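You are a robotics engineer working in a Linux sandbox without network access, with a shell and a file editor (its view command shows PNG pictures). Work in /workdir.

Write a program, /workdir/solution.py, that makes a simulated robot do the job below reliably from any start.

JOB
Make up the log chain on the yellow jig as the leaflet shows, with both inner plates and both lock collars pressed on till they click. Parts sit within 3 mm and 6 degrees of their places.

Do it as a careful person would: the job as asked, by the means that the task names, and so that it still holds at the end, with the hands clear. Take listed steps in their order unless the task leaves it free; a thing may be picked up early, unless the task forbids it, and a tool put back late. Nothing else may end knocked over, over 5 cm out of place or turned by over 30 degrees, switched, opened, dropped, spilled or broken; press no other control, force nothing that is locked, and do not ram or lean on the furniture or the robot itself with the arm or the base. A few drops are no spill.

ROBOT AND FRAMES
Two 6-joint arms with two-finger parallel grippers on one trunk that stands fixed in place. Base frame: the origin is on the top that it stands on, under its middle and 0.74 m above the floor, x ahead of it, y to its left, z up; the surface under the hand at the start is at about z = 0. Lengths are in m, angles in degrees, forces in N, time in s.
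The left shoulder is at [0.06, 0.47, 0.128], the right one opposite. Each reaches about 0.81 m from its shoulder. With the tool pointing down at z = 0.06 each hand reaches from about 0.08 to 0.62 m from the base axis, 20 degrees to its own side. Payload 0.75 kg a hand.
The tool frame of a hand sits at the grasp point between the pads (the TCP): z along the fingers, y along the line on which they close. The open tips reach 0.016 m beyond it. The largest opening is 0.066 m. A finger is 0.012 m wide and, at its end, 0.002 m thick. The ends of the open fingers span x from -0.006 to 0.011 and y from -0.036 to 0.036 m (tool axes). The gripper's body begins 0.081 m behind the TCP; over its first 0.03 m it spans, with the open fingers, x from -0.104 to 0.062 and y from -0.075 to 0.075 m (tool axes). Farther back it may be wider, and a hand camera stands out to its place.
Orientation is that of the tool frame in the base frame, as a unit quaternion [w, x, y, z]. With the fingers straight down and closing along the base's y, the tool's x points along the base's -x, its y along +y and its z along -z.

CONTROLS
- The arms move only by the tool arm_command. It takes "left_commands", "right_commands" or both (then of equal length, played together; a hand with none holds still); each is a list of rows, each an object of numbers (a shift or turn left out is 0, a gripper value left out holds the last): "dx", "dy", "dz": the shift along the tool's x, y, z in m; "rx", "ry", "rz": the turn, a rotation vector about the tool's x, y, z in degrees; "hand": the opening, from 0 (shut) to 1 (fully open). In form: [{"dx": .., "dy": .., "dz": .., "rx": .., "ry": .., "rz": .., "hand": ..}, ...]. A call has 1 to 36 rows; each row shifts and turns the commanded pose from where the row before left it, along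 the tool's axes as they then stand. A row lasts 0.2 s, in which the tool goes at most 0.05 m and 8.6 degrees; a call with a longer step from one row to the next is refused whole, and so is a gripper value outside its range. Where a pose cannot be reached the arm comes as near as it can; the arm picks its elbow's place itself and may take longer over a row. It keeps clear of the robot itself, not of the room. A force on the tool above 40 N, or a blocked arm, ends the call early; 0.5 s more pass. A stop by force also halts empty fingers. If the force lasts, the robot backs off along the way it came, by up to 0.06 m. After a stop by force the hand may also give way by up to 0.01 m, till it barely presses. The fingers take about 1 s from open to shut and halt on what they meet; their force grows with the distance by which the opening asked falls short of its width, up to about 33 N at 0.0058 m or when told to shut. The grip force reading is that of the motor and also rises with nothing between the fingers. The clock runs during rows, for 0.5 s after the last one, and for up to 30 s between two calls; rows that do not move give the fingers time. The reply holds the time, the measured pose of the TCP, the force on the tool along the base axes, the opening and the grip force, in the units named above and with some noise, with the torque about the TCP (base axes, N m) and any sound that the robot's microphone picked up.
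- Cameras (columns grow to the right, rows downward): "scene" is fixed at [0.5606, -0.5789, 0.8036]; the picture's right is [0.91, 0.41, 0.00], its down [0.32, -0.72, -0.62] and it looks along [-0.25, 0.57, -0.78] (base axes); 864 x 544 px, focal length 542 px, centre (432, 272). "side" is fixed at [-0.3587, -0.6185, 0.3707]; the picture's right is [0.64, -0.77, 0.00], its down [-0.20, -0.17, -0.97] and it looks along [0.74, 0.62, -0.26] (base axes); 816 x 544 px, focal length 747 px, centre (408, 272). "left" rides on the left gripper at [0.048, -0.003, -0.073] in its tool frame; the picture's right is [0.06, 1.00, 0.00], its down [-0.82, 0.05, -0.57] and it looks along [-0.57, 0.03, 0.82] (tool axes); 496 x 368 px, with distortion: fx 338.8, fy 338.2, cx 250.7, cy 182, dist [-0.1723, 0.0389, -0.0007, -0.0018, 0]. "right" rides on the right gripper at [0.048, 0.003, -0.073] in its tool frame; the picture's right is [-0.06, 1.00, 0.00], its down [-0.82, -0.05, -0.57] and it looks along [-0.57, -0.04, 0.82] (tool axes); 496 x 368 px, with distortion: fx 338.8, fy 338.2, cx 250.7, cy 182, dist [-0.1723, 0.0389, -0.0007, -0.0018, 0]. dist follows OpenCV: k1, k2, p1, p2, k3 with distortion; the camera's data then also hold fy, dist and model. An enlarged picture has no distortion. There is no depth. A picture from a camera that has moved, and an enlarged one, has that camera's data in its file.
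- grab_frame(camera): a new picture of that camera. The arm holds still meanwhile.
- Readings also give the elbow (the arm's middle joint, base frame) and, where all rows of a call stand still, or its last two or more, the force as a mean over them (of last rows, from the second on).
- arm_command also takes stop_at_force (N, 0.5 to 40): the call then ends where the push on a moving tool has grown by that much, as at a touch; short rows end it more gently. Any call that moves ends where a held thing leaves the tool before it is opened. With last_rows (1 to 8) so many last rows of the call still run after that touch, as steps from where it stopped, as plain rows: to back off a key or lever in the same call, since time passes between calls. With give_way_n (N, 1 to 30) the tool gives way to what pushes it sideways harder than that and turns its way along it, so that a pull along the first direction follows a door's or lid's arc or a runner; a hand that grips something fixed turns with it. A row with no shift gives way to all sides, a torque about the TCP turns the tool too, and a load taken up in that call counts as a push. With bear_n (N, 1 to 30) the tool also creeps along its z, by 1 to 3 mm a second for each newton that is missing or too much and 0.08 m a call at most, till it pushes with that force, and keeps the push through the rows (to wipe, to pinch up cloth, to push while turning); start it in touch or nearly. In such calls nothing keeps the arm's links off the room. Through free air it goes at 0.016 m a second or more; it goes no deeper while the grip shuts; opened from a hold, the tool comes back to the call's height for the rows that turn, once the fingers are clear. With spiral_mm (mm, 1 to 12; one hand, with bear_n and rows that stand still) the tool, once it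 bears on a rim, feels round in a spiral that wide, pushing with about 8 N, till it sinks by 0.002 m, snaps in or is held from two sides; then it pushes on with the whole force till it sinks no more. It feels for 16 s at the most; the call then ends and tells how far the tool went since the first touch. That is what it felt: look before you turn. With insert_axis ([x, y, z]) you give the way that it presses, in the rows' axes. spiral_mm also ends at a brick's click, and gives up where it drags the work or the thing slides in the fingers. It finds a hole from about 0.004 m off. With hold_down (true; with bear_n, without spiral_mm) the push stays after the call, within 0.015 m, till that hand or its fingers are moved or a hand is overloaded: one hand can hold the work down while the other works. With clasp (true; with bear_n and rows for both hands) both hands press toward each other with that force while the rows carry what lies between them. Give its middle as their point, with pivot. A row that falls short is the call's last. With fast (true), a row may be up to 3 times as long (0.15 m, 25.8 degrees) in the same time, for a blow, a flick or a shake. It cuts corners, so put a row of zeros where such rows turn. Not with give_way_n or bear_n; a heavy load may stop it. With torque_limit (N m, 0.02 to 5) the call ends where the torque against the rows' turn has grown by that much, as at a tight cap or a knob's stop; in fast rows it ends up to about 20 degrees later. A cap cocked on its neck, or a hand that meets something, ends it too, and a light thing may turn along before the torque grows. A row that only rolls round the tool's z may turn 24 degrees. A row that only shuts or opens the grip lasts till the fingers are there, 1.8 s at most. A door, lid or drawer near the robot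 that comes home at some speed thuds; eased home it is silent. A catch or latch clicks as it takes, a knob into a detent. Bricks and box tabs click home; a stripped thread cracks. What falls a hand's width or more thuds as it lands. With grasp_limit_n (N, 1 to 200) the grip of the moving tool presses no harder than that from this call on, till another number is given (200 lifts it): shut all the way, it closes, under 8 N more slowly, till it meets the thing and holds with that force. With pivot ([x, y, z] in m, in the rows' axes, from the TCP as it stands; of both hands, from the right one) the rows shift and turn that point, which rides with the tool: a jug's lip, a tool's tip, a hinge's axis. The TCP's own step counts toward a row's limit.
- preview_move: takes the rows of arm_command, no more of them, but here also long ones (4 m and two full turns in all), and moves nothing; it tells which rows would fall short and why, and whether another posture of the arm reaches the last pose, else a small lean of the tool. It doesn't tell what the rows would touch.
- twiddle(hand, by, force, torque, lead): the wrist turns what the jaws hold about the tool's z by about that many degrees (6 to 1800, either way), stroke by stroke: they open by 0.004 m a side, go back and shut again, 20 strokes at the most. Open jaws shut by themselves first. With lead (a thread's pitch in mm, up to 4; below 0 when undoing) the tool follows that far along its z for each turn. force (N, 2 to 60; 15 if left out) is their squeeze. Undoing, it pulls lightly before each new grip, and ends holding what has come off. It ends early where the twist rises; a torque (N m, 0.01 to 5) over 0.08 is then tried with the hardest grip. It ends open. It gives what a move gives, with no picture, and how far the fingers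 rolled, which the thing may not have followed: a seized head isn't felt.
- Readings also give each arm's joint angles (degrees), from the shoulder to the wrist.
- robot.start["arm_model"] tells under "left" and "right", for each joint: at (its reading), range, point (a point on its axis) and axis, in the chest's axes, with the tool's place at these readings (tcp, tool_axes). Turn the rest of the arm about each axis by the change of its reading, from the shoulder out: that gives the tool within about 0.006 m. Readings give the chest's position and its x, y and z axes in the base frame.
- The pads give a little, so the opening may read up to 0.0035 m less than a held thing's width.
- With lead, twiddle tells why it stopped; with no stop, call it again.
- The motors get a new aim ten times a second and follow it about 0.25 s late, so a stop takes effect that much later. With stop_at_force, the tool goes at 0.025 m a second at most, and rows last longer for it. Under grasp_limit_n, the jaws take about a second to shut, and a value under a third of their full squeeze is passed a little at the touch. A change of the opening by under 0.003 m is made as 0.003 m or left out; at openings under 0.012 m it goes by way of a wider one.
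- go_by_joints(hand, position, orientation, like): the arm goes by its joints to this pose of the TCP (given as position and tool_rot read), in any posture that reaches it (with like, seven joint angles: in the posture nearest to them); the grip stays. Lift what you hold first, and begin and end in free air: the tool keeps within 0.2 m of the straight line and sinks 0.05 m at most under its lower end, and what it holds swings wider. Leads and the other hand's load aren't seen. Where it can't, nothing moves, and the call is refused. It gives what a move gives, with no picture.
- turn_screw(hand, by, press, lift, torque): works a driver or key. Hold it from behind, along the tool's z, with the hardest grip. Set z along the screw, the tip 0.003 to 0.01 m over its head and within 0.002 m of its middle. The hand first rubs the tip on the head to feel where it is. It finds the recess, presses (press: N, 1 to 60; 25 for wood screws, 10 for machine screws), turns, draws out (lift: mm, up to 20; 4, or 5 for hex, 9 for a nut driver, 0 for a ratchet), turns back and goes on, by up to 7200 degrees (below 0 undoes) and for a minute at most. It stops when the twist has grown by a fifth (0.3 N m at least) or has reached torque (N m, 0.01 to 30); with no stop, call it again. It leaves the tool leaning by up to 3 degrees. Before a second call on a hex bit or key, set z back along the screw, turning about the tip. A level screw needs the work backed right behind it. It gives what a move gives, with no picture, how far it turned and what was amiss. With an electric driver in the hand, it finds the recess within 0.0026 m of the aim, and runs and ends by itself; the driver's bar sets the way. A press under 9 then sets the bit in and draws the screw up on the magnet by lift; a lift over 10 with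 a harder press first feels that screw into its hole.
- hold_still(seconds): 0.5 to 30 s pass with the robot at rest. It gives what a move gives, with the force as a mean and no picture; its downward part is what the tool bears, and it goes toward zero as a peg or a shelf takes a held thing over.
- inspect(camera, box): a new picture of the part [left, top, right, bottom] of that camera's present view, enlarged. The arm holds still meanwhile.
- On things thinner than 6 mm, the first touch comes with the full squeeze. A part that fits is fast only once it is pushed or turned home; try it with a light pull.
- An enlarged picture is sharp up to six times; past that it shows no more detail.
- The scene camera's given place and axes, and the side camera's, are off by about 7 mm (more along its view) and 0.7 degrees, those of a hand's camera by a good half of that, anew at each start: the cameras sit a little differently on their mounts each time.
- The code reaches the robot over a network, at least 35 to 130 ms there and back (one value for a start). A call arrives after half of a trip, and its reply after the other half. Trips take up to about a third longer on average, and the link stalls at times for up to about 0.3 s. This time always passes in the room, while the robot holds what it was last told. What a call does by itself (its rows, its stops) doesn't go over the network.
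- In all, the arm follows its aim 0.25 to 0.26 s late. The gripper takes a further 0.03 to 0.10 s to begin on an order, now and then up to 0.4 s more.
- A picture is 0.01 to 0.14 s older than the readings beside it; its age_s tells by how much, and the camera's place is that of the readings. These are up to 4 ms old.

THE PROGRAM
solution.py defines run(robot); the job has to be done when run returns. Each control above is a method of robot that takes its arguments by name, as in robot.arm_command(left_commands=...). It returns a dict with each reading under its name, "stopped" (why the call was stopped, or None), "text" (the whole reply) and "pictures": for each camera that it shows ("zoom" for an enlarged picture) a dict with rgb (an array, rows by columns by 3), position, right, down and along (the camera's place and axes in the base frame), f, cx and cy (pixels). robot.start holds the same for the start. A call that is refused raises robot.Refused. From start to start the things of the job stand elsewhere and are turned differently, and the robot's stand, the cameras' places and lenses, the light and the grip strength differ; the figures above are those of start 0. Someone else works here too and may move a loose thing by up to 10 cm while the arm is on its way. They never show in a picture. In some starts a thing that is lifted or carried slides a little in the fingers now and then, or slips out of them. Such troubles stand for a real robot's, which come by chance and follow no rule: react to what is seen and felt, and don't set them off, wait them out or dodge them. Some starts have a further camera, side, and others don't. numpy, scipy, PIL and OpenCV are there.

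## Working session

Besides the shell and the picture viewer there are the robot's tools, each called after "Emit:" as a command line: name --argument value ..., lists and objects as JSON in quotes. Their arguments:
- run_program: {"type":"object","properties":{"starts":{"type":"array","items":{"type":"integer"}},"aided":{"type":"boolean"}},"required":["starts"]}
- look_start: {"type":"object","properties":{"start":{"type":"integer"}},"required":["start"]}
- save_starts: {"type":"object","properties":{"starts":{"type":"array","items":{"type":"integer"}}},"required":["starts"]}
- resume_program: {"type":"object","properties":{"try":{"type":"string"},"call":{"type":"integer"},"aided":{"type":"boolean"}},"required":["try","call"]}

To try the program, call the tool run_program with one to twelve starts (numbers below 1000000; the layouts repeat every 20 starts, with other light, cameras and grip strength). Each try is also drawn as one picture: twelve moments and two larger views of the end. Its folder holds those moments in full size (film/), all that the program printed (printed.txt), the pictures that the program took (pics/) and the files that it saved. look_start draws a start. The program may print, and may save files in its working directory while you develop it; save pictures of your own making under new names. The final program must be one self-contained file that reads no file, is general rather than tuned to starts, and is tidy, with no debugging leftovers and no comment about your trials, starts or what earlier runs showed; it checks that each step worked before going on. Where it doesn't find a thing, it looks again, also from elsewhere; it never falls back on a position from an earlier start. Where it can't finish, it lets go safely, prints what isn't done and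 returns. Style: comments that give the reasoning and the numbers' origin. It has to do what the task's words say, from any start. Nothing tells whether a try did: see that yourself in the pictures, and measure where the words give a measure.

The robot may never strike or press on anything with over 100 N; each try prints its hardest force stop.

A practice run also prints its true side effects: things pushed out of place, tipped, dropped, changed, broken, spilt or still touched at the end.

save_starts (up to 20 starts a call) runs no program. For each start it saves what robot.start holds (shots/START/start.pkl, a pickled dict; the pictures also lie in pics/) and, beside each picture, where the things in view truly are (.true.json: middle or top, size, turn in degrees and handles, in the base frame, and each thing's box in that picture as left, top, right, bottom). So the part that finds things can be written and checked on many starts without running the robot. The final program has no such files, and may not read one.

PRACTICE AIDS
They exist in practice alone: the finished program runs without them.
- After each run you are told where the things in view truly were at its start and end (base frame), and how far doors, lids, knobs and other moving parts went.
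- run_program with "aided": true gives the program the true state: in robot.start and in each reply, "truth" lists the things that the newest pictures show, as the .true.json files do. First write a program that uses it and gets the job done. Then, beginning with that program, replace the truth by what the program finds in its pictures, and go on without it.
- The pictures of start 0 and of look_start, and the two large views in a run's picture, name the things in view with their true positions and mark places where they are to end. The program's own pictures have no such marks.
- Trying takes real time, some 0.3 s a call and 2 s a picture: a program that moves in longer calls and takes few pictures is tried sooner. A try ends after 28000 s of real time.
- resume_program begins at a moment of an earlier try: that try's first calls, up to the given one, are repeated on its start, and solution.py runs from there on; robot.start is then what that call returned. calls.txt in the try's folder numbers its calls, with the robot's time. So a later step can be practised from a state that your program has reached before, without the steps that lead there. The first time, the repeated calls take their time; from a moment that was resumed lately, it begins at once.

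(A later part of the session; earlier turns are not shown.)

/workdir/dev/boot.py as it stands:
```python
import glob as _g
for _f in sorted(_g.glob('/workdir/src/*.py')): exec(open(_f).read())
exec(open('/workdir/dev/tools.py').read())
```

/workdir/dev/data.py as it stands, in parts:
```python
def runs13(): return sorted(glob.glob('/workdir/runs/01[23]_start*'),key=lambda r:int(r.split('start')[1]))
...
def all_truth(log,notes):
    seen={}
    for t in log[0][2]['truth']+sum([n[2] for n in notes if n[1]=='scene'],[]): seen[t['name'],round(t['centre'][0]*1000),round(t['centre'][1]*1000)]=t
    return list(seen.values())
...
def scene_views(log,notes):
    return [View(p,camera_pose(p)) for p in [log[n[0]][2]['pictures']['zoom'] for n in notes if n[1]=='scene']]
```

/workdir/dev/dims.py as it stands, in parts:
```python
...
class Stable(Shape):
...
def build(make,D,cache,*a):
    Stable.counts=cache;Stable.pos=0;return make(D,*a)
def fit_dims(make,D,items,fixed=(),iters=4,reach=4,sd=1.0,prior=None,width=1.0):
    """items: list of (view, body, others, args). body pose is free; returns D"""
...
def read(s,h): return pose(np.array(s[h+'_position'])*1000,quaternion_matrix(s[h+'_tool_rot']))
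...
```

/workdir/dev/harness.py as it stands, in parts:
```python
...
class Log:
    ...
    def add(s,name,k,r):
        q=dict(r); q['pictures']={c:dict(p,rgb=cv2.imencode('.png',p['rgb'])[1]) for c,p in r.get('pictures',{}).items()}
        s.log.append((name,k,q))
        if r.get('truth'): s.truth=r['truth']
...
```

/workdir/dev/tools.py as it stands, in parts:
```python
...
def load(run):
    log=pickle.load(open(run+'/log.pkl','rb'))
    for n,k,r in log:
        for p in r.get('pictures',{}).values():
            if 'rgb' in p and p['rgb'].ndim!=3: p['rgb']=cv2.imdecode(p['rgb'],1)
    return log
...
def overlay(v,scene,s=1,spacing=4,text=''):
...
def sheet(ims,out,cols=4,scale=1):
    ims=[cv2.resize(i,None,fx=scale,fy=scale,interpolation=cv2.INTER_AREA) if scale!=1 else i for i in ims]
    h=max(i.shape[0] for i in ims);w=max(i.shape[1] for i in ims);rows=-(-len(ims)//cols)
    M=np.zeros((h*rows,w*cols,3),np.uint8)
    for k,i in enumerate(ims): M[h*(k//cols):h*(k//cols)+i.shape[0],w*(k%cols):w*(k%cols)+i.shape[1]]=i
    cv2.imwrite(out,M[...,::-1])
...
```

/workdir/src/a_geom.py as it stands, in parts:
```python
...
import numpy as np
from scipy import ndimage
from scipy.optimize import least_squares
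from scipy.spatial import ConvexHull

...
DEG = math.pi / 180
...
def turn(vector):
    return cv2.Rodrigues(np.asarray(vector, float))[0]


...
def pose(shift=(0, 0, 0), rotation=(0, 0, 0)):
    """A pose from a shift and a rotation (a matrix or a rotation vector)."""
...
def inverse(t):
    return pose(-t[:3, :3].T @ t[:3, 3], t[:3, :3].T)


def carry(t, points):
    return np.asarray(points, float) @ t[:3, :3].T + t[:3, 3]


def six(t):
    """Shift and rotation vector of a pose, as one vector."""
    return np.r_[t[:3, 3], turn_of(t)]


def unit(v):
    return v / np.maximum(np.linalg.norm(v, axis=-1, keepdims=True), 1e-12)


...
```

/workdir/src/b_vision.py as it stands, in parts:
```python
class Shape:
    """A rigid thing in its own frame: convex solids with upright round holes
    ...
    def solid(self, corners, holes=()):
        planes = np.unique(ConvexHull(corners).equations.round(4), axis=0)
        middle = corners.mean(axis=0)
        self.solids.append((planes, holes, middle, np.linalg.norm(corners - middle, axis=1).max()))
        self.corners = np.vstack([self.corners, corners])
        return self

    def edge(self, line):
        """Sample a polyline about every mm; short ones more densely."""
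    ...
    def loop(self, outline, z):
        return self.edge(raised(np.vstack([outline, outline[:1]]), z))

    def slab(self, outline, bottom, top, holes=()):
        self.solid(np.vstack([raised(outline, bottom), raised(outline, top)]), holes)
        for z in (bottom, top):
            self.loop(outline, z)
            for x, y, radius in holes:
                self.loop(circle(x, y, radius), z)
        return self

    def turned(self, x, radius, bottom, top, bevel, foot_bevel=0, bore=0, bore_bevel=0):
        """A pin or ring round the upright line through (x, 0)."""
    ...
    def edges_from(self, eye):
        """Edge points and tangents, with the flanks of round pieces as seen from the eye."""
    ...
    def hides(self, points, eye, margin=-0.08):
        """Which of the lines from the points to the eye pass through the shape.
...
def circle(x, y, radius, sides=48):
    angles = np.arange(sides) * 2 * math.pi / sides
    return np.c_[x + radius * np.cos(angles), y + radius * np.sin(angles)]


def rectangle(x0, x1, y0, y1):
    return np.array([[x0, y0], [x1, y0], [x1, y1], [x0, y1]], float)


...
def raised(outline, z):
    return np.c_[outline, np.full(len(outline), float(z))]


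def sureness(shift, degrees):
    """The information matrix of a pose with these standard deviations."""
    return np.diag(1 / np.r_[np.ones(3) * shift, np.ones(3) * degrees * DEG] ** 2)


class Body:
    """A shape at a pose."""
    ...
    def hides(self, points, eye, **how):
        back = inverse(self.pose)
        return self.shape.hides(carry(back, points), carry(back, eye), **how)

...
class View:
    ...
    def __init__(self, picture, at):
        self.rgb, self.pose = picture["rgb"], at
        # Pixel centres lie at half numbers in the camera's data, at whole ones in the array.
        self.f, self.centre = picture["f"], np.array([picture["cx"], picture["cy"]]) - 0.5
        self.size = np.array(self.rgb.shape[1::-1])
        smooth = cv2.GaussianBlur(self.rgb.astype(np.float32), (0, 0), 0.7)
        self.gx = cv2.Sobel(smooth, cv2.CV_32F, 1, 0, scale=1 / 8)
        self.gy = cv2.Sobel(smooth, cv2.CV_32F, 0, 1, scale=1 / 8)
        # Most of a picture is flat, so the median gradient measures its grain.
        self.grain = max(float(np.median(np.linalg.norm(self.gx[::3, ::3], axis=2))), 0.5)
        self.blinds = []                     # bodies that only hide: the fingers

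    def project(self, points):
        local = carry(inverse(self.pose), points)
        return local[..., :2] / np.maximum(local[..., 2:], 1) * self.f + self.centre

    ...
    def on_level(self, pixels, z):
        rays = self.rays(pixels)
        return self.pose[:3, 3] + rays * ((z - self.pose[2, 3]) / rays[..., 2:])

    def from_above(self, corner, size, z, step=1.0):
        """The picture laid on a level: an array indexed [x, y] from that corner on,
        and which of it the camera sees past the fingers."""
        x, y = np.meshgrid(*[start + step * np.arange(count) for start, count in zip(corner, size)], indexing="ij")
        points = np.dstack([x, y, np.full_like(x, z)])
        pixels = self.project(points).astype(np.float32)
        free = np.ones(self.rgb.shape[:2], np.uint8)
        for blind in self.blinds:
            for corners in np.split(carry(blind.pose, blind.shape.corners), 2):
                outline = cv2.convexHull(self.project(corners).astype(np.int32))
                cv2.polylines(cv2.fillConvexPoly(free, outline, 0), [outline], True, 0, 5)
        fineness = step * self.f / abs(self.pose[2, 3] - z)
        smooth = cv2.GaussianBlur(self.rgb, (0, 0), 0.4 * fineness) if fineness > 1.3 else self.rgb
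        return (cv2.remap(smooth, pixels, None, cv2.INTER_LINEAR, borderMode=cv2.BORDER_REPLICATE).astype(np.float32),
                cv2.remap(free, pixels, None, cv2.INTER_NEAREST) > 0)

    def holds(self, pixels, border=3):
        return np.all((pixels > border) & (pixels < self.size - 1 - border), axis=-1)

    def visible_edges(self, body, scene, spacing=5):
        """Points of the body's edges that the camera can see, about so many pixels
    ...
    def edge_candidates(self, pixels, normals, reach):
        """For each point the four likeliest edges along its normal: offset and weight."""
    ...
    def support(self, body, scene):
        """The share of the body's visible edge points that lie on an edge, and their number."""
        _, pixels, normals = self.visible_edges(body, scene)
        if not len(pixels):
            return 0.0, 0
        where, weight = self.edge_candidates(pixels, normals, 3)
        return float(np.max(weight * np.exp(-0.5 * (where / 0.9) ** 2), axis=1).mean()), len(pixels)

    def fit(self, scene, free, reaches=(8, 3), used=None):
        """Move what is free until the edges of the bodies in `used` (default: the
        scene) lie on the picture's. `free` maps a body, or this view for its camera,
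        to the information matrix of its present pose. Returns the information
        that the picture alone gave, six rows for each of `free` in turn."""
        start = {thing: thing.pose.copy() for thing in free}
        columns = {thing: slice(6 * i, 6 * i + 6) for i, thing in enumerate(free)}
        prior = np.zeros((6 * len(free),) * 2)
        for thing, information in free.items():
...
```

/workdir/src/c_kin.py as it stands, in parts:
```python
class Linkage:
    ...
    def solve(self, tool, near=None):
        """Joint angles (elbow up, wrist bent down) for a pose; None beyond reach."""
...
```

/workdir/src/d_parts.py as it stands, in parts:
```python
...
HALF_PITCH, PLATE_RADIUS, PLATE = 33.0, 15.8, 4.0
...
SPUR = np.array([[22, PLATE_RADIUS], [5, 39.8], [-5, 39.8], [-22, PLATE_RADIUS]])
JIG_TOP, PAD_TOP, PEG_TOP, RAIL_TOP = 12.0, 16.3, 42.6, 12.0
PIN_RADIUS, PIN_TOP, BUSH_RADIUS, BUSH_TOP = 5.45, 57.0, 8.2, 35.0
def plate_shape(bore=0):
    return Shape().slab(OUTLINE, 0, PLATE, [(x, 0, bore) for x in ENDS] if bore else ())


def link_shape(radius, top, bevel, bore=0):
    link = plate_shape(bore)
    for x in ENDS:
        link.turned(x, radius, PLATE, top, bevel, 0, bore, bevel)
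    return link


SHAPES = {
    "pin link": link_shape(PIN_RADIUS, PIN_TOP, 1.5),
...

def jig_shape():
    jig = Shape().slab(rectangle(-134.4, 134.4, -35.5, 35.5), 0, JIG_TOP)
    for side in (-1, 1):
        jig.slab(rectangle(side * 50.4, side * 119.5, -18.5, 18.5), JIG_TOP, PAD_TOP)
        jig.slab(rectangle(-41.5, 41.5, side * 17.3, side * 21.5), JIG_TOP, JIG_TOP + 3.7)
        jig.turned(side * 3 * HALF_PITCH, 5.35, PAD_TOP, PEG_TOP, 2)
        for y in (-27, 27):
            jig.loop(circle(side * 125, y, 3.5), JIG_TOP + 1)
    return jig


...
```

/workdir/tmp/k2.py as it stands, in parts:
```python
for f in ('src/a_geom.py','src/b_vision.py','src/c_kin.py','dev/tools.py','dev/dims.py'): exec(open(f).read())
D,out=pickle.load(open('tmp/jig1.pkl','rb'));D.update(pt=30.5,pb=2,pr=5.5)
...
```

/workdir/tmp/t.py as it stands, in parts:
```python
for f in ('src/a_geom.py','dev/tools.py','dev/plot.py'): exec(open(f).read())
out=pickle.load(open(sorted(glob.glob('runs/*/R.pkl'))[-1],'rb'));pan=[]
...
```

View /workdir/tmp/o.png

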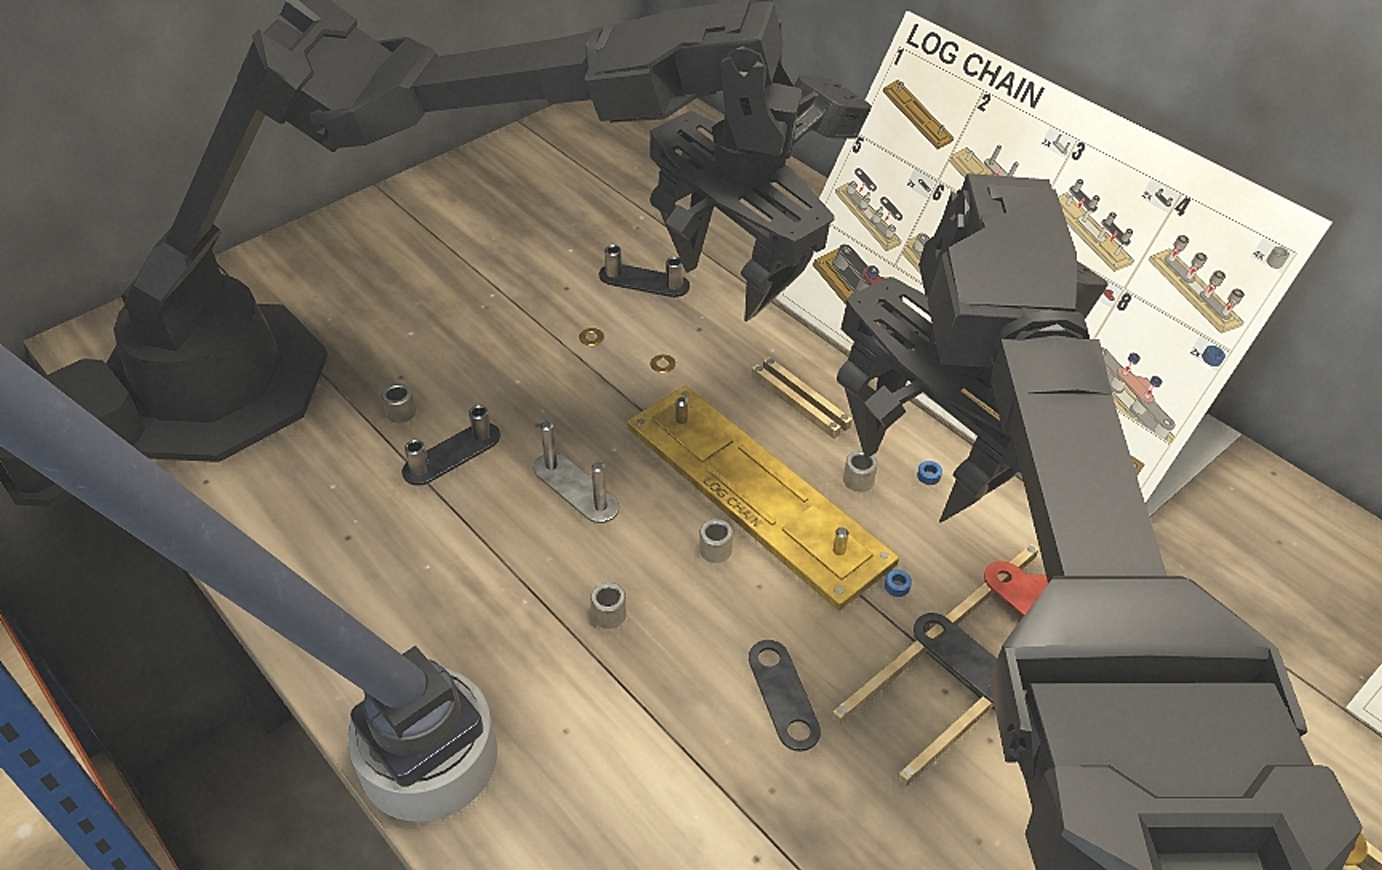

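View /workdir/tmp/o1.png

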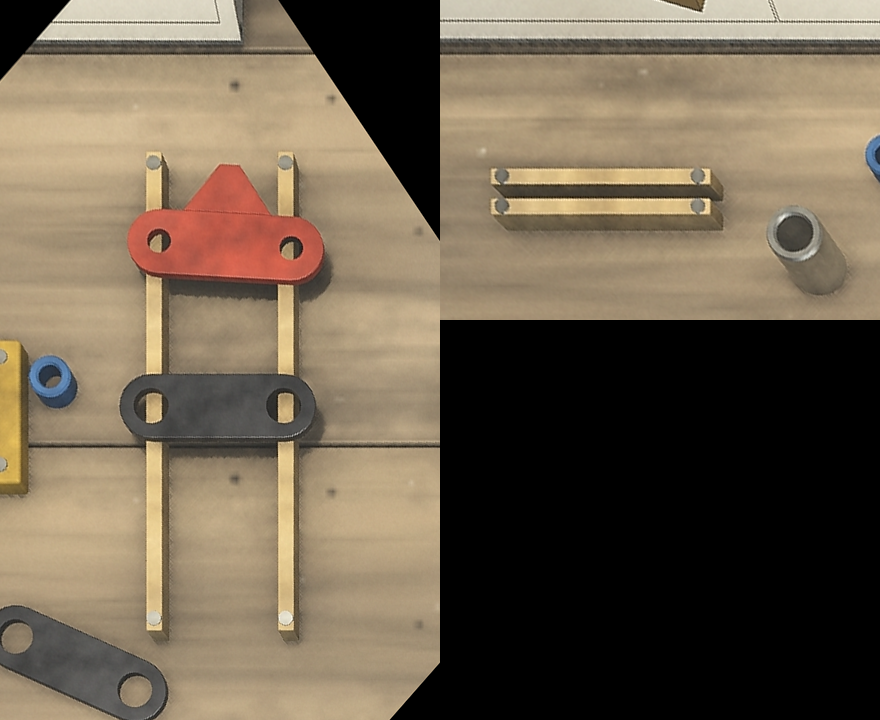

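```bash
cd /workdir && cat > tmp/t3.py <<'E'
exec(open('/workdir/dev/boot.py').read());exec(open('dev/data.py').read())
out=pickle.load(open('tmp/scene_true.pkl','rb'));ims=[];ims2=[]
for run in runs13():
    log=load(run);notes=pickle.load(open(run+'/notes.pkl','rb'));T=all_truth(log,notes);V=scene_views(log,notes);C,J=out[run]
    print(run[-7:],[(t['name'][:5],t['centre'],t['size'],t['yaw'],t['tilt'],t['foot_top_z']) for t in T if t['name'] in('leaflet',) or t['tilt']>0])
    M=0;W=1e-6
    for v in V[1:]:
        v.pose=C;im,seen=v.from_above((-20,-480),(240,330),0,3);M=M+im*seen[...,None];W=W+seen[...,None]
    ims.append((M/W)[::-1,::-1].astype(np.uint8))
    a=[t for t in T if t['name']=='sanding arbor'][0];c=np.array(a['centre'])*1000
    for v in V[1:]:
        px=v.project(c);r=90*v.f/np.linalg.norm(c-C[:3,3])
        if v.holds(px,r*.5): ims2.append(cv2.resize(cv2.getRectSubPix(v.rgb,(int(2*r),int(2*r)),tuple(px)),(240,240)));break
sheet(ims[:12],'tmp/o.png',4);sheet(ims2,'tmp/o1.png',5)
E
python3 tmp/t3.py; grep -h -o "preview.*" runs/00[5-9]*/calls.txt | head -3
```

```text
_start3 [('spur ', [0.427, -0.183, 0.013], [0.098, 0.056, 0.004], -89.0, 13, [0.0, 0.026]), ('inner', [0.199, -0.095, 0.009], [0.098, 0.032, 0.004], -89.0, 14, [-0.002, 0.02]), ('inner', [0.28, -0.2, 0.013], [0.098, 0.032, 0.004], -91.0, 14, [0.0, 0.027]), ('leafl', [0.596, 0.082, 0.133], [0.42, 0.193, 0.265], -91.0, 0, [0.0, 0.265])]
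_start4 [('brass', [0.397, 0.021, 0.008], [0.025, 0.025, 0.002], -71.0, 36, [-0.001, 0.017]), ('leafl', [0.574, 0.014, 0.133], [0.42, 0.193, 0.265], -92.0, 0, [0.0, 0.265])]
_start5 [('brass', [0.309, 0.059, 0.007], [0.025, 0.025, 0.002], 144.0, 31, [-0.003, 0.017]), ('inner', [0.3, -0.202, 0.013], [0.098, 0.032, 0.004], -89.0, 13, [0.0, 0.026]), ('leafl', [0.648, 0.051, 0.133], [0.42, 0.193, 0.265], -90.0, 0, [0.0, 0.265])]
_start7 [('leafl', [0.516, 0.118, 0.133], [0.42, 0.193, 0.265], -89.0, 0, [0.0, 0.265])]
_start8 [('leafl', [0.643, -0.009, 0.133], [0.42, 0.193, 0.265], -90.0, 0, [0.0, 0.265])]
start10 [('brass', [0.384, -0.074, 0.012], [0.025, 0.025, 0.002], 40.0, 21, [0.005, 0.019]), ('leafl', [0.589, -0.025, 0.133], [0.42, 0.193, 0.265], -90.0, 0, [0.0, 0.265])]
start11 [('brass', [0.475, 0.132, 0.01], [0.025, 0.025, 0.002], -14.0, 52, [-0.004, 0.025]), ('spur ', [0.447, -0.188, 0.013], [0.098, 0.056, 0.004], -90.0, 13, [0.0, 0.025]), ('leafl', [0.642, 0.029, 0.133], [0.42, 0.193, 0.265], -89.0, 0, [0.0, 0.265])]
start12 [('inner', [0.304, -0.138, 0.012], [0.098, 0.032, 0.004], -90.0, 13, [0.0, 0.025])]
start14 [('brass', [0.343, -0.206, 0.007], [0.025, 0.025, 0.002], -6.0, 33, [-0.001, 0.016]), ('leafl', [0.595, 0.067, 0.133], [0.42, 0.193, 0.265], -89.0, 0, [0.0, 0.265])]
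start15 [('spur ', [0.445, -0.249, 0.014], [0.098, 0.056, 0.004], -88.0, 14, [0.0, 0.028]), ('leafl', [0.645, 0.069, 0.133], [0.42, 0.193, 0.265], -90.0, 0, [0.0, 0.265])]
start17 [('spur ', [0.458, -0.172, 0.014], [0.098, 0.056, 0.004], -90.0, 14, [0.0, 0.028])]
start18 [('inner', [0.233, -0.221, 0.01], [0.098, 0.032, 0.004], -70.0, 12, [-0.002, 0.022]), ('inner', [0.342, -0.185, 0.013], [0.098, 0.032, 0.004], -90.0, 14, [0.0, 0.027]), ('leafl', [0.626, 0.042, 0.133], [0.42, 0.193, 0.265], -88.0, 0, [0.0, 0.265])]
start19 [('brass', [0.311, 0.064, 0.008], [0.025, 0.025, 0.002], -86.0, 36, [-0.001, 0.017]), ('inner', [0.252, -0.26, 0.009], [0.098, 0.032, 0.004], -90.0, 29, [0.0, 0.019])]
preview_move
preview_move
preview_move
```

View /workdir/tmp/o.png

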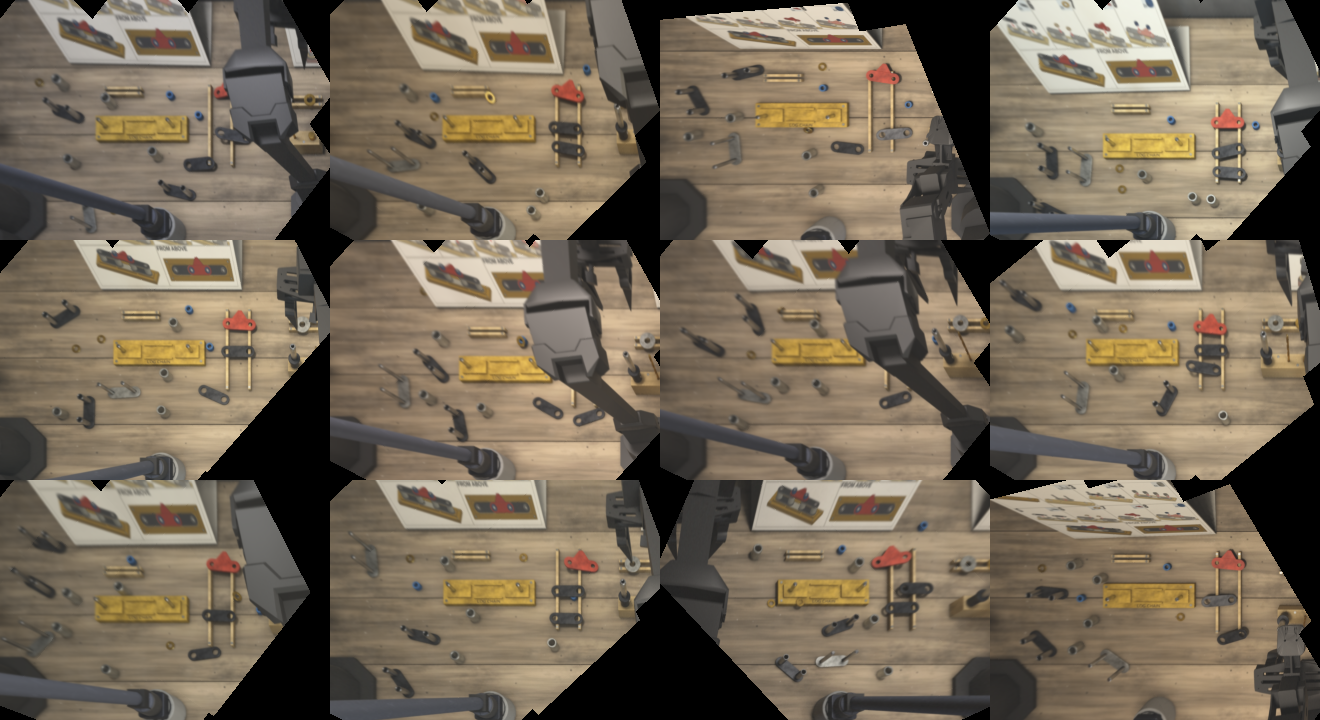

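View /workdir/tmp/o1.png

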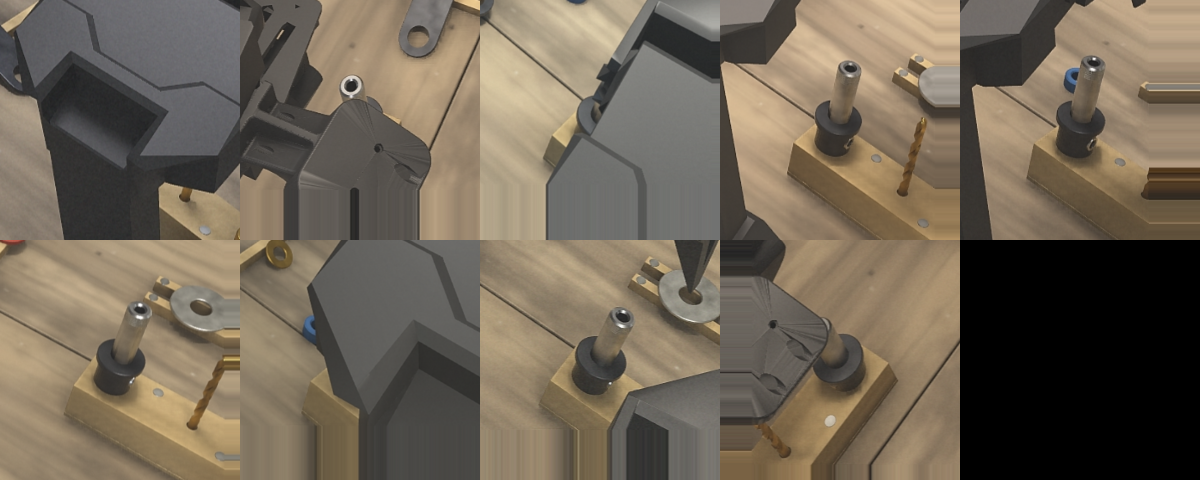

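```bash
cd /workdir && cat > tmp/t3.py <<'E'
exec(open('/workdir/dev/boot.py').read());exec(open('dev/data.py').read());exec(open('dev/dims.py').read())
out=pickle.load(open('tmp/scene_true.pkl','rb'));it=[];it2=[]
def post_d(D):
    s=Stable().slab(rectangle(D['x0'],D['x1'],-D['w'],D['w']),0,D['h'])
    s.turned(0,D['r1'],D['h'],D['h1'],.5).turned(0,D['R'],D['h1'],D['h2'],1).turned(0,D['r'],D['h2'],116,1,0,D['b'],.5)
    return s
D=dict(x0=-25,x1=140,w=25,h=30,r1=13,h1=50,R=16.5,h2=60,r=7.5,b=3.5)
for run in runs13():
    if int(run.split('start')[1]) not in (10,11,12,15,17): continue
    log=load(run);notes=pickle.load(open(run+'/notes.pkl','rb'));T=all_truth(log,notes);V=scene_views(log,notes);C,J=out[run]
    a=[t for t in T if t['name']=='sanding arbor'][0];c=np.array(a['centre'])*1000
    for v in V[1:]:
        v.pose=C;px=v.project(c);r=90*v.f/np.linalg.norm(c-C[:3,3])
        if v.holds(px,r*.5): it.append((v,Body(build(post_d,D,[]),pose([c[0],c[1],0],-Z*90*DEG)),[],()));break
def show():
    ims=[]
    for v,b,_,_ in it:
        c=v.project(b.pose[:3,3]+[0,-30,50]);s=2.2*900/v.f;im=overlay(v,[b],s,5);c=((c+.5)*s).astype(int);im=np.pad(im,((200,200),(200,200),(0,0)));ims.append(im[c[1]+10:c[1]+390,c[0]+10:c[0]+390])
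    return ims
a=show();fit_dims(post_d,D,it,(),iters=8,reach=10,sd=5,width=4,prior=sureness(1,.3));fit_dims(post_d,D,it,(),iters=5,reach=4,sd=5,prior=sureness(1,.3))
sheet(a[:4]+show()[:4],'tmp/o.png',4)
E
python3 tmp/t3.py; python3 - <<'E'
import pickle,glob
seen=set()
for f in sorted(glob.glob('/workdir/runs/00[5-9]*/log.pkl')):
    for n,k,r in pickle.load(open(f,'rb')):
        if n=='preview_move':
            key=''.join(c for c in r['text'] if not c.isdigit() and c not in '-.')
            if key not in seen and len(seen)<9: seen.add(key);print(list(r),repr(r['text'][:420]))
E
```

```text
x0=-18.56(0.10) x1=140.00(5.00) w=19.15(0.05) h=34.55(0.08) r1=13.50(0.11) h1=39.44(0.15) R=16.28(0.03) h2=63.78(0.09) r=6.43(0.04) b=5.10(0.05) last step 0.729
x0=-19.16(0.11) x1=140.00(5.00) w=19.03(0.05) h=34.81(0.09) r1=12.71(0.17) h1=39.97(0.17) R=16.54(0.04) h2=63.48(0.10) r=6.99(0.04) b=5.34(0.06) last step 0.086
['stopped', 'text', 'left hand would fall short', 'truth', 'pictures'] "left hand would fall short: row 21, 22, 23, 24, 25, 26, 27, 28, 29, 30, 31, 32, 33, 34, 35, 36 (row 21: the arm would meet the robot's body; short by 0.004 m and 2.0 degrees; no clear posture reaches the last pose from here)"
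['stopped', 'text', 'left hand would fall short', 'truth', 'pictures'] "left hand would fall short: row 6, 7, 8, 9, 10, 11, 12, 13, 14, 15, 16, 17, 18, 19, 20, 21, 22, 23, 24, 25, 26, 27, 28, 29, 30, 31, 32, 33, 34, 35, 36 (row 6: the arm would meet the robot's body; short by 0.029 m and 11.0 degrees; no clear posture reaches the last pose from here)"
['stopped', 'text', 'left hand would fall short', 'truth', 'pictures'] "left hand would fall short: row 21, 22, 23, 24, 25, 26, 27, 28, 29, 30, 31, 32, 33, 34, 35, 36 (row 21: the arm would meet the robot's body; short by 0.005 m and 2.0 degrees; no clear posture reaches the last pose from here; it does with the tool turned by [9.0, 29.0, -1.0] degrees about the base axes)"
['stopped', 'text', 'right hand would fall short', 'truth', 'pictures'] "right hand would fall short: row 22, 23, 24, 25, 26, 27, 28, 29, 30, 31, 32, 33, 34, 35, 36 (row 22: the arm would meet the robot's body; short by 0.007 m and 3.0 degrees; no clear posture reaches the last pose from here)"
['stopped', 'text', 'right hand would fall short', 'truth', 'pictures'] "right hand would fall short: row 21, 22, 23, 24, 25, 26, 27, 28, 29, 30, 31, 32, 33, 34, 35, 36 (row 21: the arm would meet the robot's body; short by 0.004 m and 1.0 degrees; no clear posture reaches the last pose from here)"
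```

View /workdir/tmp/o.png

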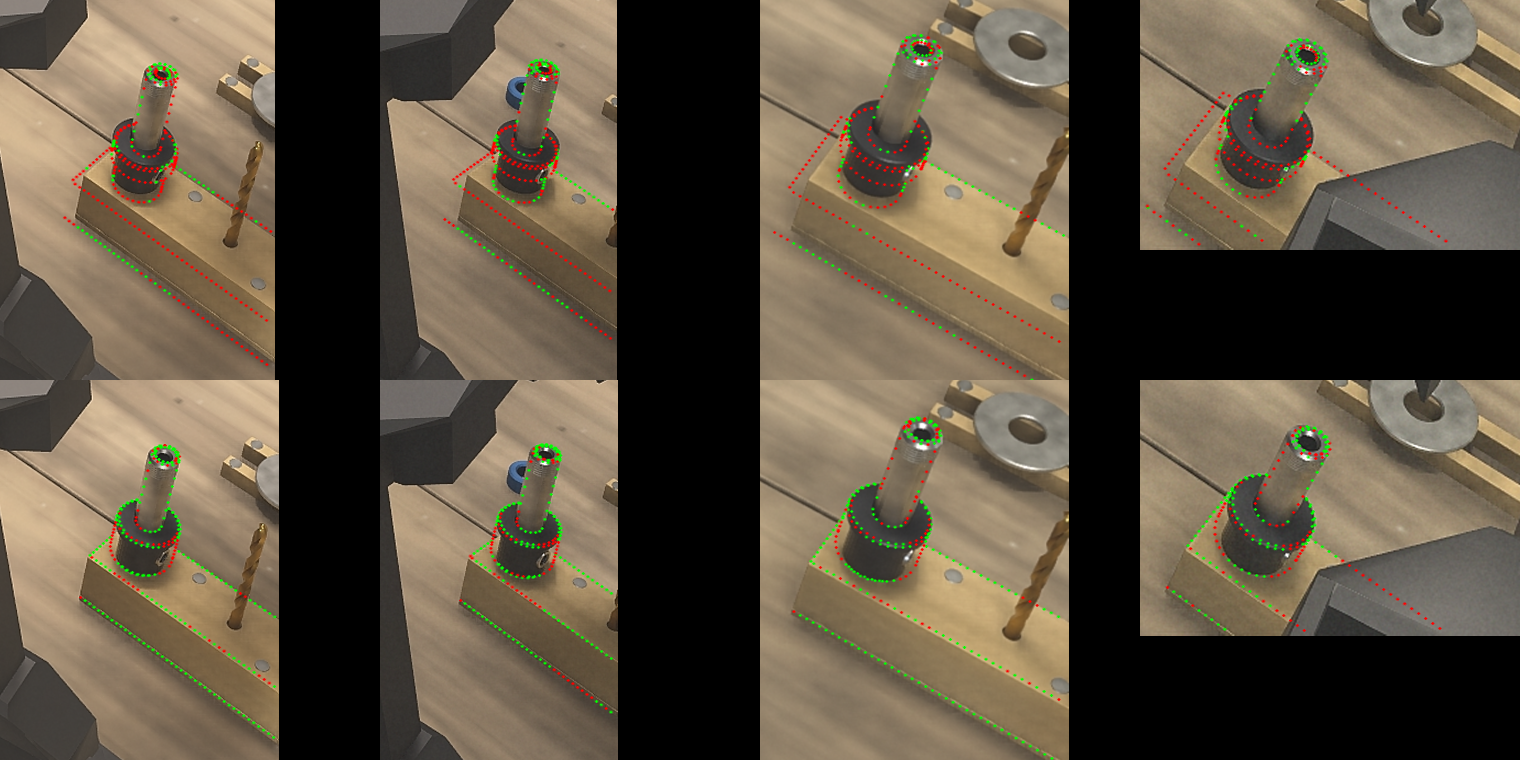

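```bash
cd /workdir && python3 - <<'E'
s=open('src/b_vision.py').read()
a=s.index("    def fit(self, scene, free")
s=s[:a].rstrip()+'''


def fit(views, scene, free, used=None, reaches=(8, 3)):
    """Move what is free until the edges of the bodies in `used` (default: the
    scene) lie on the pictures'. `free` maps a body, or a view for its camera,
    to the information matrix of its present pose. Returns the information
    that the pictures alone gave, six rows for each of `free` in turn."""
    start = {thing: thing.pose.copy() for thing in free}
    columns = {thing: slice(6 * i, 6 * i + 6) for i, thing in enumerate(free)}
    prior = block_diag(*free.values())
    gained = np.zeros_like(prior)
    for reach in reaches:
        found = []
        for view, body in itertools.product(views, scene if used is None else used):
            points, pixels, normals = view.visible_edges(body, scene)
            if not len(points):
                continue
            to_camera = inverse(view.pose) @ body.pose
            local = carry(to_camera, points)
            pull = np.c_[normals, -np.sum(normals * local[:, :2], axis=1) / local[:, 2]] * view.f / local[:, 2:]
            slope = np.zeros((len(points), len(prior)))
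            if view in free:
                slope[:, columns[view]] = -np.c_[pull, np.cross(local, pull)]
            if body in free:
                own = pull @ to_camera[:3, :3]
                slope[:, columns[body]] = np.c_[own, np.cross(points, own)]
            found.append((slope, *view.edge_candidates(pixels, normals, reach)))
        if not found:
            break
        slope, where, weight = map(np.vstack, zip(*found))
        drift = np.concatenate([six(inverse(start[thing]) @ thing.pose) for thing in free])
        step = np.zeros(len(prior))
        # Each point is shared out among its candidates, ever more narrowly.
        for width in np.geomspace(reach / 2, max(0.6, reach / 8), 12):
            share = weight * np.exp(-0.5 * ((where - (slope @ step)[:, None]) / width) ** 2)
            share /= share.sum(axis=1, keepdims=True) + 0.25
            # Neighbouring points err together, so each counts as good to twice the width.
            share /= (2 * width) ** 2
            gained = slope.T @ (slope * share.sum(axis=1)[:, None])
            step = np.linalg.solve(gained + prior, slope.T @ np.sum(share * where, axis=1) - prior @ drift)
        for thing in free:
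            thing.pose = thing.pose @ pose(step[columns[thing]][:3], step[columns[thing]][3:])
    return gained


class Sweep:
    """A search for shapes over a rectangle of the table, on a grid of the given step."""

    def __init__(self, view, area, step, margin):
        self.view, self.step, self.margin = view, step, math.ceil(margin / step)
        self.corner = area[0]
        self.size = np.ceil((area[1] - area[0]) / step).astype(int) + 1
        self.middle = np.r_[area.mean(axis=0), 0]
        self.fields = {}

    def field(self, z):
        """The picture's edges laid on a level, as complex numbers of at most unit size
        at twice their normal's angle: those along a model's edge add up, others cancel."""
        if z not in self.fields:
            image, seen = self.view.from_above(self.corner - self.margin * self.step,
                                               self.size + 2 * self.margin, z, self.step)
            slopes = cv2.Sobel(image, cv2.CV_32F, 0, 1) + 1j * cv2.Sobel(image, cv2.CV_32F, 1, 0)
            field = np.einsum("ijk,ijk->ij", slopes, slopes)
            # An edge counts half where it is three times as steep as the wood's usual grain.
            usual = np.median(np.abs(field[seen][::3])) if seen.any() else 0
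            self.fields[z] = (field / (np.abs(field) + 9 * usual + 10) * seen).astype(np.complex64)
        return self.fields[z]

    def match(self, shape, stance):
        """At each place of the grid, the share of the shape's edges that the picture shows."""
        eye = self.view.pose[:3, 3] - self.middle
        points, tangents = shape.edges_from(carry(inverse(stance), eye))
        every = max(1, len(points) // 100)
        points, tangents = points[::every], tangents[::every]
        seen = ~shape.hides(points, carry(inverse(stance), eye))
        points, tangents = carry(stance, points[seen]), tangents[seen] @ stance[:3, :3].T
        # Points slide along their line of sight on to a few levels.
        rays = (eye - points) / (eye - points)[:, 2:]
        levels = np.round(points[:, 2] / (4 * self.step)) * 4 * self.step
        cells = np.round((points + rays * (levels - points[:, 2])[:, None])[:, :2] / self.step).astype(int)
        along = unit((tangents - rays * tangents[:, 2:])[:, :2])
        total = np.zeros(self.size, np.complex64)
        for z, (i, j), weight in zip(levels, np.clip(cells + self.margin, 0, 2 * self.margin),
                                     -(along @ (1, -1j)).astype(np.complex64) ** 2):
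            total += self.field(z)[i:i + self.size[0], j:j + self.size[1]] * weight
        return total.real / len(points)

    def candidates(self, shape, stances, count):
        """The best matches that lie apart: score and pose."""
        scores, which = np.full(self.size, -1, np.float32), np.zeros(self.size, int)
        for i, stance in enumerate(stances):
            match = self.match(shape, stance)
            which[match > scores] = i
            scores = np.maximum(scores, match)
        for _ in range(count):
            i, j = np.unravel_index(scores.argmax(), scores.shape)
            yield scores[i, j], pose([*(self.corner + self.step * np.array([i, j])), 0]) @ stances[which[i, j]]
            scores[max(i - 5, 0):i + 6, max(j - 5, 0):j + 6] = -1
'''
s=s.replace('''        fineness = step * self.f / abs(self.pose[2, 3] - z)
        smooth = cv2.GaussianBlur(self.rgb, (0, 0), 0.4 * fineness) if fineness > 1.3 else self.rgb
        return (cv2.remap(smooth, pixels, None, cv2.INTER_LINEAR, borderMode=cv2.BORDER_REPLICATE).astype(np.float32),
                cv2.remap(free, pixels, None, cv2.INTER_NEAREST) > 0)''','''        if step not in self.blurred:
            fineness = step * self.f / np.linalg.norm(self.pose[:3, 3] - self.on_level(self.centre, 0))
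            self.blurred[step] = cv2.GaussianBlur(self.rgb, (0, 0), max(0.6, 0.5 * fineness)).astype(np.float32)
        return (cv2.remap(self.blurred[step], pixels, None, cv2.INTER_LINEAR, borderMode=cv2.BORDER_REPLICATE),
                cv2.remap(free, pixels, None, cv2.INTER_NEAREST) > 0)''')
s=s.replace("        self.blinds = []                     # bodies that only hide: the fingers\n","        self.blinds = []                     # bodies that only hide: the fingers\n        self.blurred = {}\n")
s=s.replace('''        x, y = np.meshgrid(*[start + step * np.arange(count) for start, count in zip(corner, size)], indexing="ij")
        points = np.dstack([x, y, np.full_like(x, z)])
        pixels = self.project(points).astype(np.float32)
''','''        first = carry(inverse(self.pose), [*corner, z])
        local = (first + step * np.arange(size[0])[:, None, None] * self.pose[0, :3]).astype(np.float32) \\
            + (step * np.arange(size[1])[:, None] * self.pose[1, :3]).astype(np.float32)
        pixels = local[..., :2] / np.maximum(local[..., 2:], 1) * np.float32(self.f) + self.centre.astype(np.float32)
''')
open('src/b_vision.py','w').write(s)
s=open('src/a_geom.py').read()
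s=s.replace("from scipy import ndimage\nfrom scipy.optimize import least_squares\n","from scipy.linalg import block_diag\n")
open('src/a_geom.py','w').write(s)
s=open('src/d_parts.py').read()
a=s.index("SHAPES = {");b=s.index("def jig_shape")
s=s[:a]+'''class Kind:
    """A sort of thing to look for. `period` is the turn after which it looks the
    same (0 if round) and `face` holds points of its top, where its colour is judged."""

    def __init__(self, name, count, shape, period, face=(), leans=(), step=2.5):
        self.name, self.count, self.shape, self.period = name, count, shape, period
        self.face, self.leans, self.step = np.array(face), leans, step
        self.centre = (shape.corners.min(axis=0) + shape.corners.max(axis=0)) / 2 * Z
        self.radius = np.linalg.norm(shape.corners[:, :2], axis=1).max()

    def stances(self):
        """Poses over the origin in which it may rest: level, or leaning on a rail or the like."""
        turns = np.arange(0, self.period or 1, min(6, 100 * self.step / self.radius))
        found = [pose(Z * z, Z * yaw * DEG) for yaw in turns for z in ((0, RAIL_TOP) if self.leans else (0,))]
        for lean, yaw in itertools.product(self.leans, turns if self.period else range(0, 360, 30)):
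            found.append(self.grounded(turn(Z * yaw * DEG) @ turn(np.array([*lean, 0]) * DEG)))
        return found

    def grounded(self, rotation):
        """The pose over the origin in which it touches the table when turned so."""
        at = pose(-rotation @ self.centre, rotation)
        return pose(-Z * carry(at, self.shape.corners)[:, 2].min()) @ at


def plate_face(half_length):
    return raised(np.array(list(itertools.product(np.linspace(-half_length, half_length, 7), (-9, 0, 9)))), PLATE)


# With one end on a rail a plate slopes by up to 14 degrees, with one side on it by 29.
PLATE_LEANS = ((0, -13), (0, 13), (-27, 0), (27, 0))
PIN_LINK = Kind("pin link", 1, link_shape(PIN_RADIUS, PIN_TOP, 1.5), 180, plate_face(20))
BUSH_LINK = Kind("bush link", 2, link_shape(BUSH_RADIUS, BUSH_TOP, 0.6, 5.9), 180, plate_face(20))
ROLLER = Kind("roller", 4, Shape().turned(0, 14, 0, 26, 1, 1, 9, 1), 0, raised(circle(0, 0, 11.5, 16), 26), step=1.25)
INNER_PLATE = Kind("inner plate", 2, plate_shape(8.75), 180, plate_face(20), PLATE_LEANS)
SHIM = Kind("shim", 2, Shape().slab(circle(0, 0, 12.2), 0, 2, [(0, 0, 6.55)]), 0, raised(circle(0, 0, 9.4, 16), 2),
            ((18, 0), (35, 0), (52, 0)), step=1.25)
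SPUR_PLATE = Kind("spur plate", 1, plate_shape(5.9).slab(SPUR, 0, PLATE), 360, plate_face(20), PLATE_LEANS[:2])
COLLAR = Kind("lock collar", 2, Shape().turned(0, 10.6, 0, 11, 1, 1, 5.8, 1), 0, raised(circle(0, 0, 8.2, 16), 11),
              step=1.25)
PARTS = (PIN_LINK, BUSH_LINK, ROLLER, INNER_PLATE, SHIM, SPUR_PLATE, COLLAR)


def rails_shape(length, apart):
    rails = Shape()
    for y in (-apart / 2, apart / 2):
        rails.slab(rectangle(-length / 2, length / 2, y - 4, y + 4), 0, RAIL_TOP)
        for x in (5 - length / 2, length / 2 - 5):
            rails.loop(circle(x, y, 3.5), RAIL_TOP + 1)
    return rails


def leaflet_shape():
    face = np.array([[0, -210, 0], [0, 210, 0], [193, 210, 265], [193, -210, 265], [0, -210, 0]], float)
    return Shape().solid(np.vstack([face[:4], face[2:4] * (1, 1, 0)])).edge(face)


def stand_shape():
    """A block that holds another job's tools upright, a thick arbor first."""
    stand = Shape().slab(rectangle(-19, 19, -135, 19), 0, 35)
    stand.turned(0, 13.5, 35, 58, 0.5).turned(0, 16.5, 58, 63.5, 1).turned(0, 8, 63.5, 116, 1.5)
    return stand.solid(np.vstack([raised(circle(0, -60, 3, 4), z) for z in (35, 114)]))


LEAFLET = Kind("leaflet", 1, leaflet_shape(), 360, step=5)
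FIXTURES = (Kind("plate rails", 1, rails_shape(240, 66), 180), Kind("shim rails", 1, rails_shape(110, 15), 180),
            Kind("tool stand", 1, stand_shape(), 360))


'''+s[b:]
open('src/d_parts.py','w').write(s)
E
cat >> dev/data.py <<'E'
NAME={'pin link':PIN_LINK,'bush link':BUSH_LINK,'chain roller':ROLLER,'inner plate':INNER_PLATE,'brass shim':SHIM,'spur plate':SPUR_PLATE,'lock collar':COLLAR}
SHAPES={k:v.shape for k,v in NAME.items()}
def middle(kind,T): return carry(T,(kind.shape.corners.min(0)+kind.shape.corners.max(0))/2)
E
cat > tmp/t3.py <<'E'
exec(open('/workdir/dev/boot.py').read());exec(open('dev/data.py').read());import time
out=pickle.load(open('tmp/scene_true.pkl','rb'));rows=[];tm={}
tiles=[np.array([[x[0],y[0]],[x[1],y[1]]],float) for x in ((30,320),(280,570)) for y in ((-380,-80),(-120,180),(140,440))]
for run in runs13()[int(sys.argv[1])::2]:
    log=load(run);notes=pickle.load(open(run+'/notes.pkl','rb'));T=all_truth(log,notes);V=scene_views(log,notes);C,J=out[run]
    for vi,(v,area) in enumerate(zip(V[1:],tiles)):
        v.pose=C;S={1.25:Sweep(v,area,1.25,30),2.5:Sweep(v,area,2.5,65)}
        for kind in PARTS:
            t0=time.time();cands=list(S[kind.step].candidates(kind.shape,kind.stances(),kind.count+2));t1=time.time()
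            for sc,P in cands:
                b=Body(kind.shape,P);flat=P[2,2]>.999
                fit([v],[b],{b:sureness([4,4,3],[.5,.5,5]) if flat else sureness(4,7)},reaches=(8,4,3));su=v.support(b,[b])
                px=v.project(carry(b.pose,kind.face)).astype(np.float32);col=np.median(cv2.remap(v.rgb,px[None],None,1)[0],0)
                d=[np.linalg.norm((middle(kind,b.pose)-np.array(t['centre'])*1000)) for t in T if NAME.get(t['name']) is kind]
                rows.append((run,vi,kind.name,sc,su[0],su[1],col,np.median(v.rgb[::5,::5].reshape(-1,3),0),min(d,default=999),b.pose))
            tm[kind.name]=tm.get(kind.name,0)+np.array([t1-t0,time.time()-t1,1])
pickle.dump(rows,open('tmp/rows%s.pkl'%sys.argv[1],'wb'));print({k:(v[:2]/v[2]).round(2).tolist() for k,v in tm.items()})
E
export OPENBLAS_NUM_THREADS=1; python3 tmp/t3.py 0 & python3 tmp/t3.py 1; wait
cat > tmp/t4.py <<'E'
import pickle,numpy as np
np.set_printoptions(precision=2,suppress=True,linewidth=220)
rows=sum([pickle.load(open('tmp/rows%d.pkl'%i,'rb')) for i in (0,1)],[])
for k in dict.fromkeys(r[2] for r in rows):
    R=[r for r in rows if r[2]==k];t=[r for r in R if r[8]<9];f=[r for r in R if r[8]>25]
    def ch(r): l=np.log(r[6]+8)-np.log(r[7]+8);return l[0]-l[1],l[1]-l[2],l[1]
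    print(k,len(t),len(R)-len(t)-len(f),len(f));P=[0,5,25,50,100]
    print('  true sweep',np.percentile([r[3] for r in t],P),'supp',np.percentile([r[4] for r in t],P),'\n  r-g',np.percentile([ch(r)[0] for r in t],P),'g-b',np.percentile([ch(r)[1] for r in t],P),'lum',np.percentile([ch(r)[2] for r in t],P))
    P=[50,75,90,97,100];print('  false sweep',np.percentile([r[3] for r in f],P),'supp',np.percentile([r[4] for r in f],P))
E
python3 tmp/t4.py
```

```text
{'pin link': [0.05, 0.03], 'bush link': [0.04, 0.04], 'roller': [0.03, 0.04], 'inner plate': [0.22, 0.03], 'shim': [0.13, 0.02], 'spur plate': [0.29, 0.02], 'lock collar': [0.0, 0.02]}
{'pin link': [0.05, 0.03], 'bush link': [0.04, 0.04], 'roller': [0.03, 0.04], 'inner plate': [0.22, 0.03], 'shim': [0.13, 0.02], 'spur plate': [0.28, 0.02], 'lock collar': [0.0, 0.02]}
pin link 12 1 221
  true sweep [0.3  0.32 0.37 0.4  0.53] supp [0.55 0.67 0.79 0.83 0.85] 
  r-g [-0.1  -0.1  -0.1  -0.09 -0.06] g-b [-0.15 -0.14 -0.12 -0.1  -0.08] lum [-0.23 -0.22 -0.13 -0.1   0.34]
  false sweep [0.31 0.35 0.41 0.45 0.49] supp [0.29 0.37 0.45 0.48 0.55]
bush link 28 16 268
  true sweep [0.35 0.36 0.51 0.56 0.65] supp [0.67 0.68 0.7  0.72 0.86] 
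  r-g [-0.13 -0.13 -0.11 -0.1  -0.02] g-b [-0.22 -0.21 -0.19 -0.18 -0.04] lum [-0.77 -0.73 -0.66 -0.61 -0.27]
  false sweep [0.3  0.33 0.36 0.39 0.43] supp [0.24 0.29 0.33 0.4  0.48]
roller 93 3 372
  true sweep [0.21 0.23 0.32 0.56 0.77] supp [0.26 0.4  0.69 0.75 0.85] 
  r-g [-0.11 -0.1  -0.1  -0.09 -0.01] g-b [-0.15 -0.14 -0.13 -0.12 -0.02] lum [-0.33 -0.27 -0.19 -0.12  0.41]
  false sweep [0.27 0.33 0.4  0.45 0.57] supp [0.24 0.29 0.33 0.38 0.49]
inner plate 20 18 274
  true sweep [0.37 0.4  0.45 0.52 0.83] supp [0.43 0.48 0.73 0.82 0.94] 
  r-g [-0.13 -0.13 -0.11 -0.11 -0.07] g-b [-0.21 -0.2  -0.2  -0.18 -0.12] lum [-0.69 -0.67 -0.64 -0.6   0.07]
  false sweep [0.44 0.48 0.52 0.54 0.58] supp [0.42 0.54 0.59 0.62 0.65]
shim 8 7 297
  true sweep [0.59 0.63 0.7  0.73 0.95] supp [0.65 0.68 0.76 0.8  0.83] 
  r-g [0.   0.03 0.08 0.09 0.11] g-b [0.22 0.23 0.27 0.33 0.43] lum [-0.5  -0.46 -0.37 -0.29  0.43]
  false sweep [0.74 0.86 0.89 0.94 0.95] supp [0.76 0.95 0.99 1.   1.  ]
spur plate 9 6 219
  true sweep [0.37 0.42 0.5  0.54 0.63] supp [0.48 0.57 0.78 0.82 0.85] 
  r-g [0.49 0.5  0.52 0.56 0.65] g-b [-0.06 -0.05 -0.02 -0.02  0.03] lum [-0.44 -0.43 -0.41 -0.39 -0.33]
  false sweep [0.38 0.42 0.47 0.58 0.71] supp [0.41 0.5  0.56 0.63 0.67]
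lock collar 29 4 279
  true sweep [0.29 0.33 0.8  0.83 0.91] supp [0.28 0.32 0.73 0.76 0.89] 
  r-g [-0.45 -0.45 -0.43 -0.42 -0.15] g-b [-0.51 -0.5  -0.48 -0.48 -0.09] lum [-0.69 -0.53 -0.11 -0.08  0.05]
  false sweep [0.39 0.45 0.51 0.62 0.7 ] supp [0.35 0.39 0.42 0.45 0.49]
```

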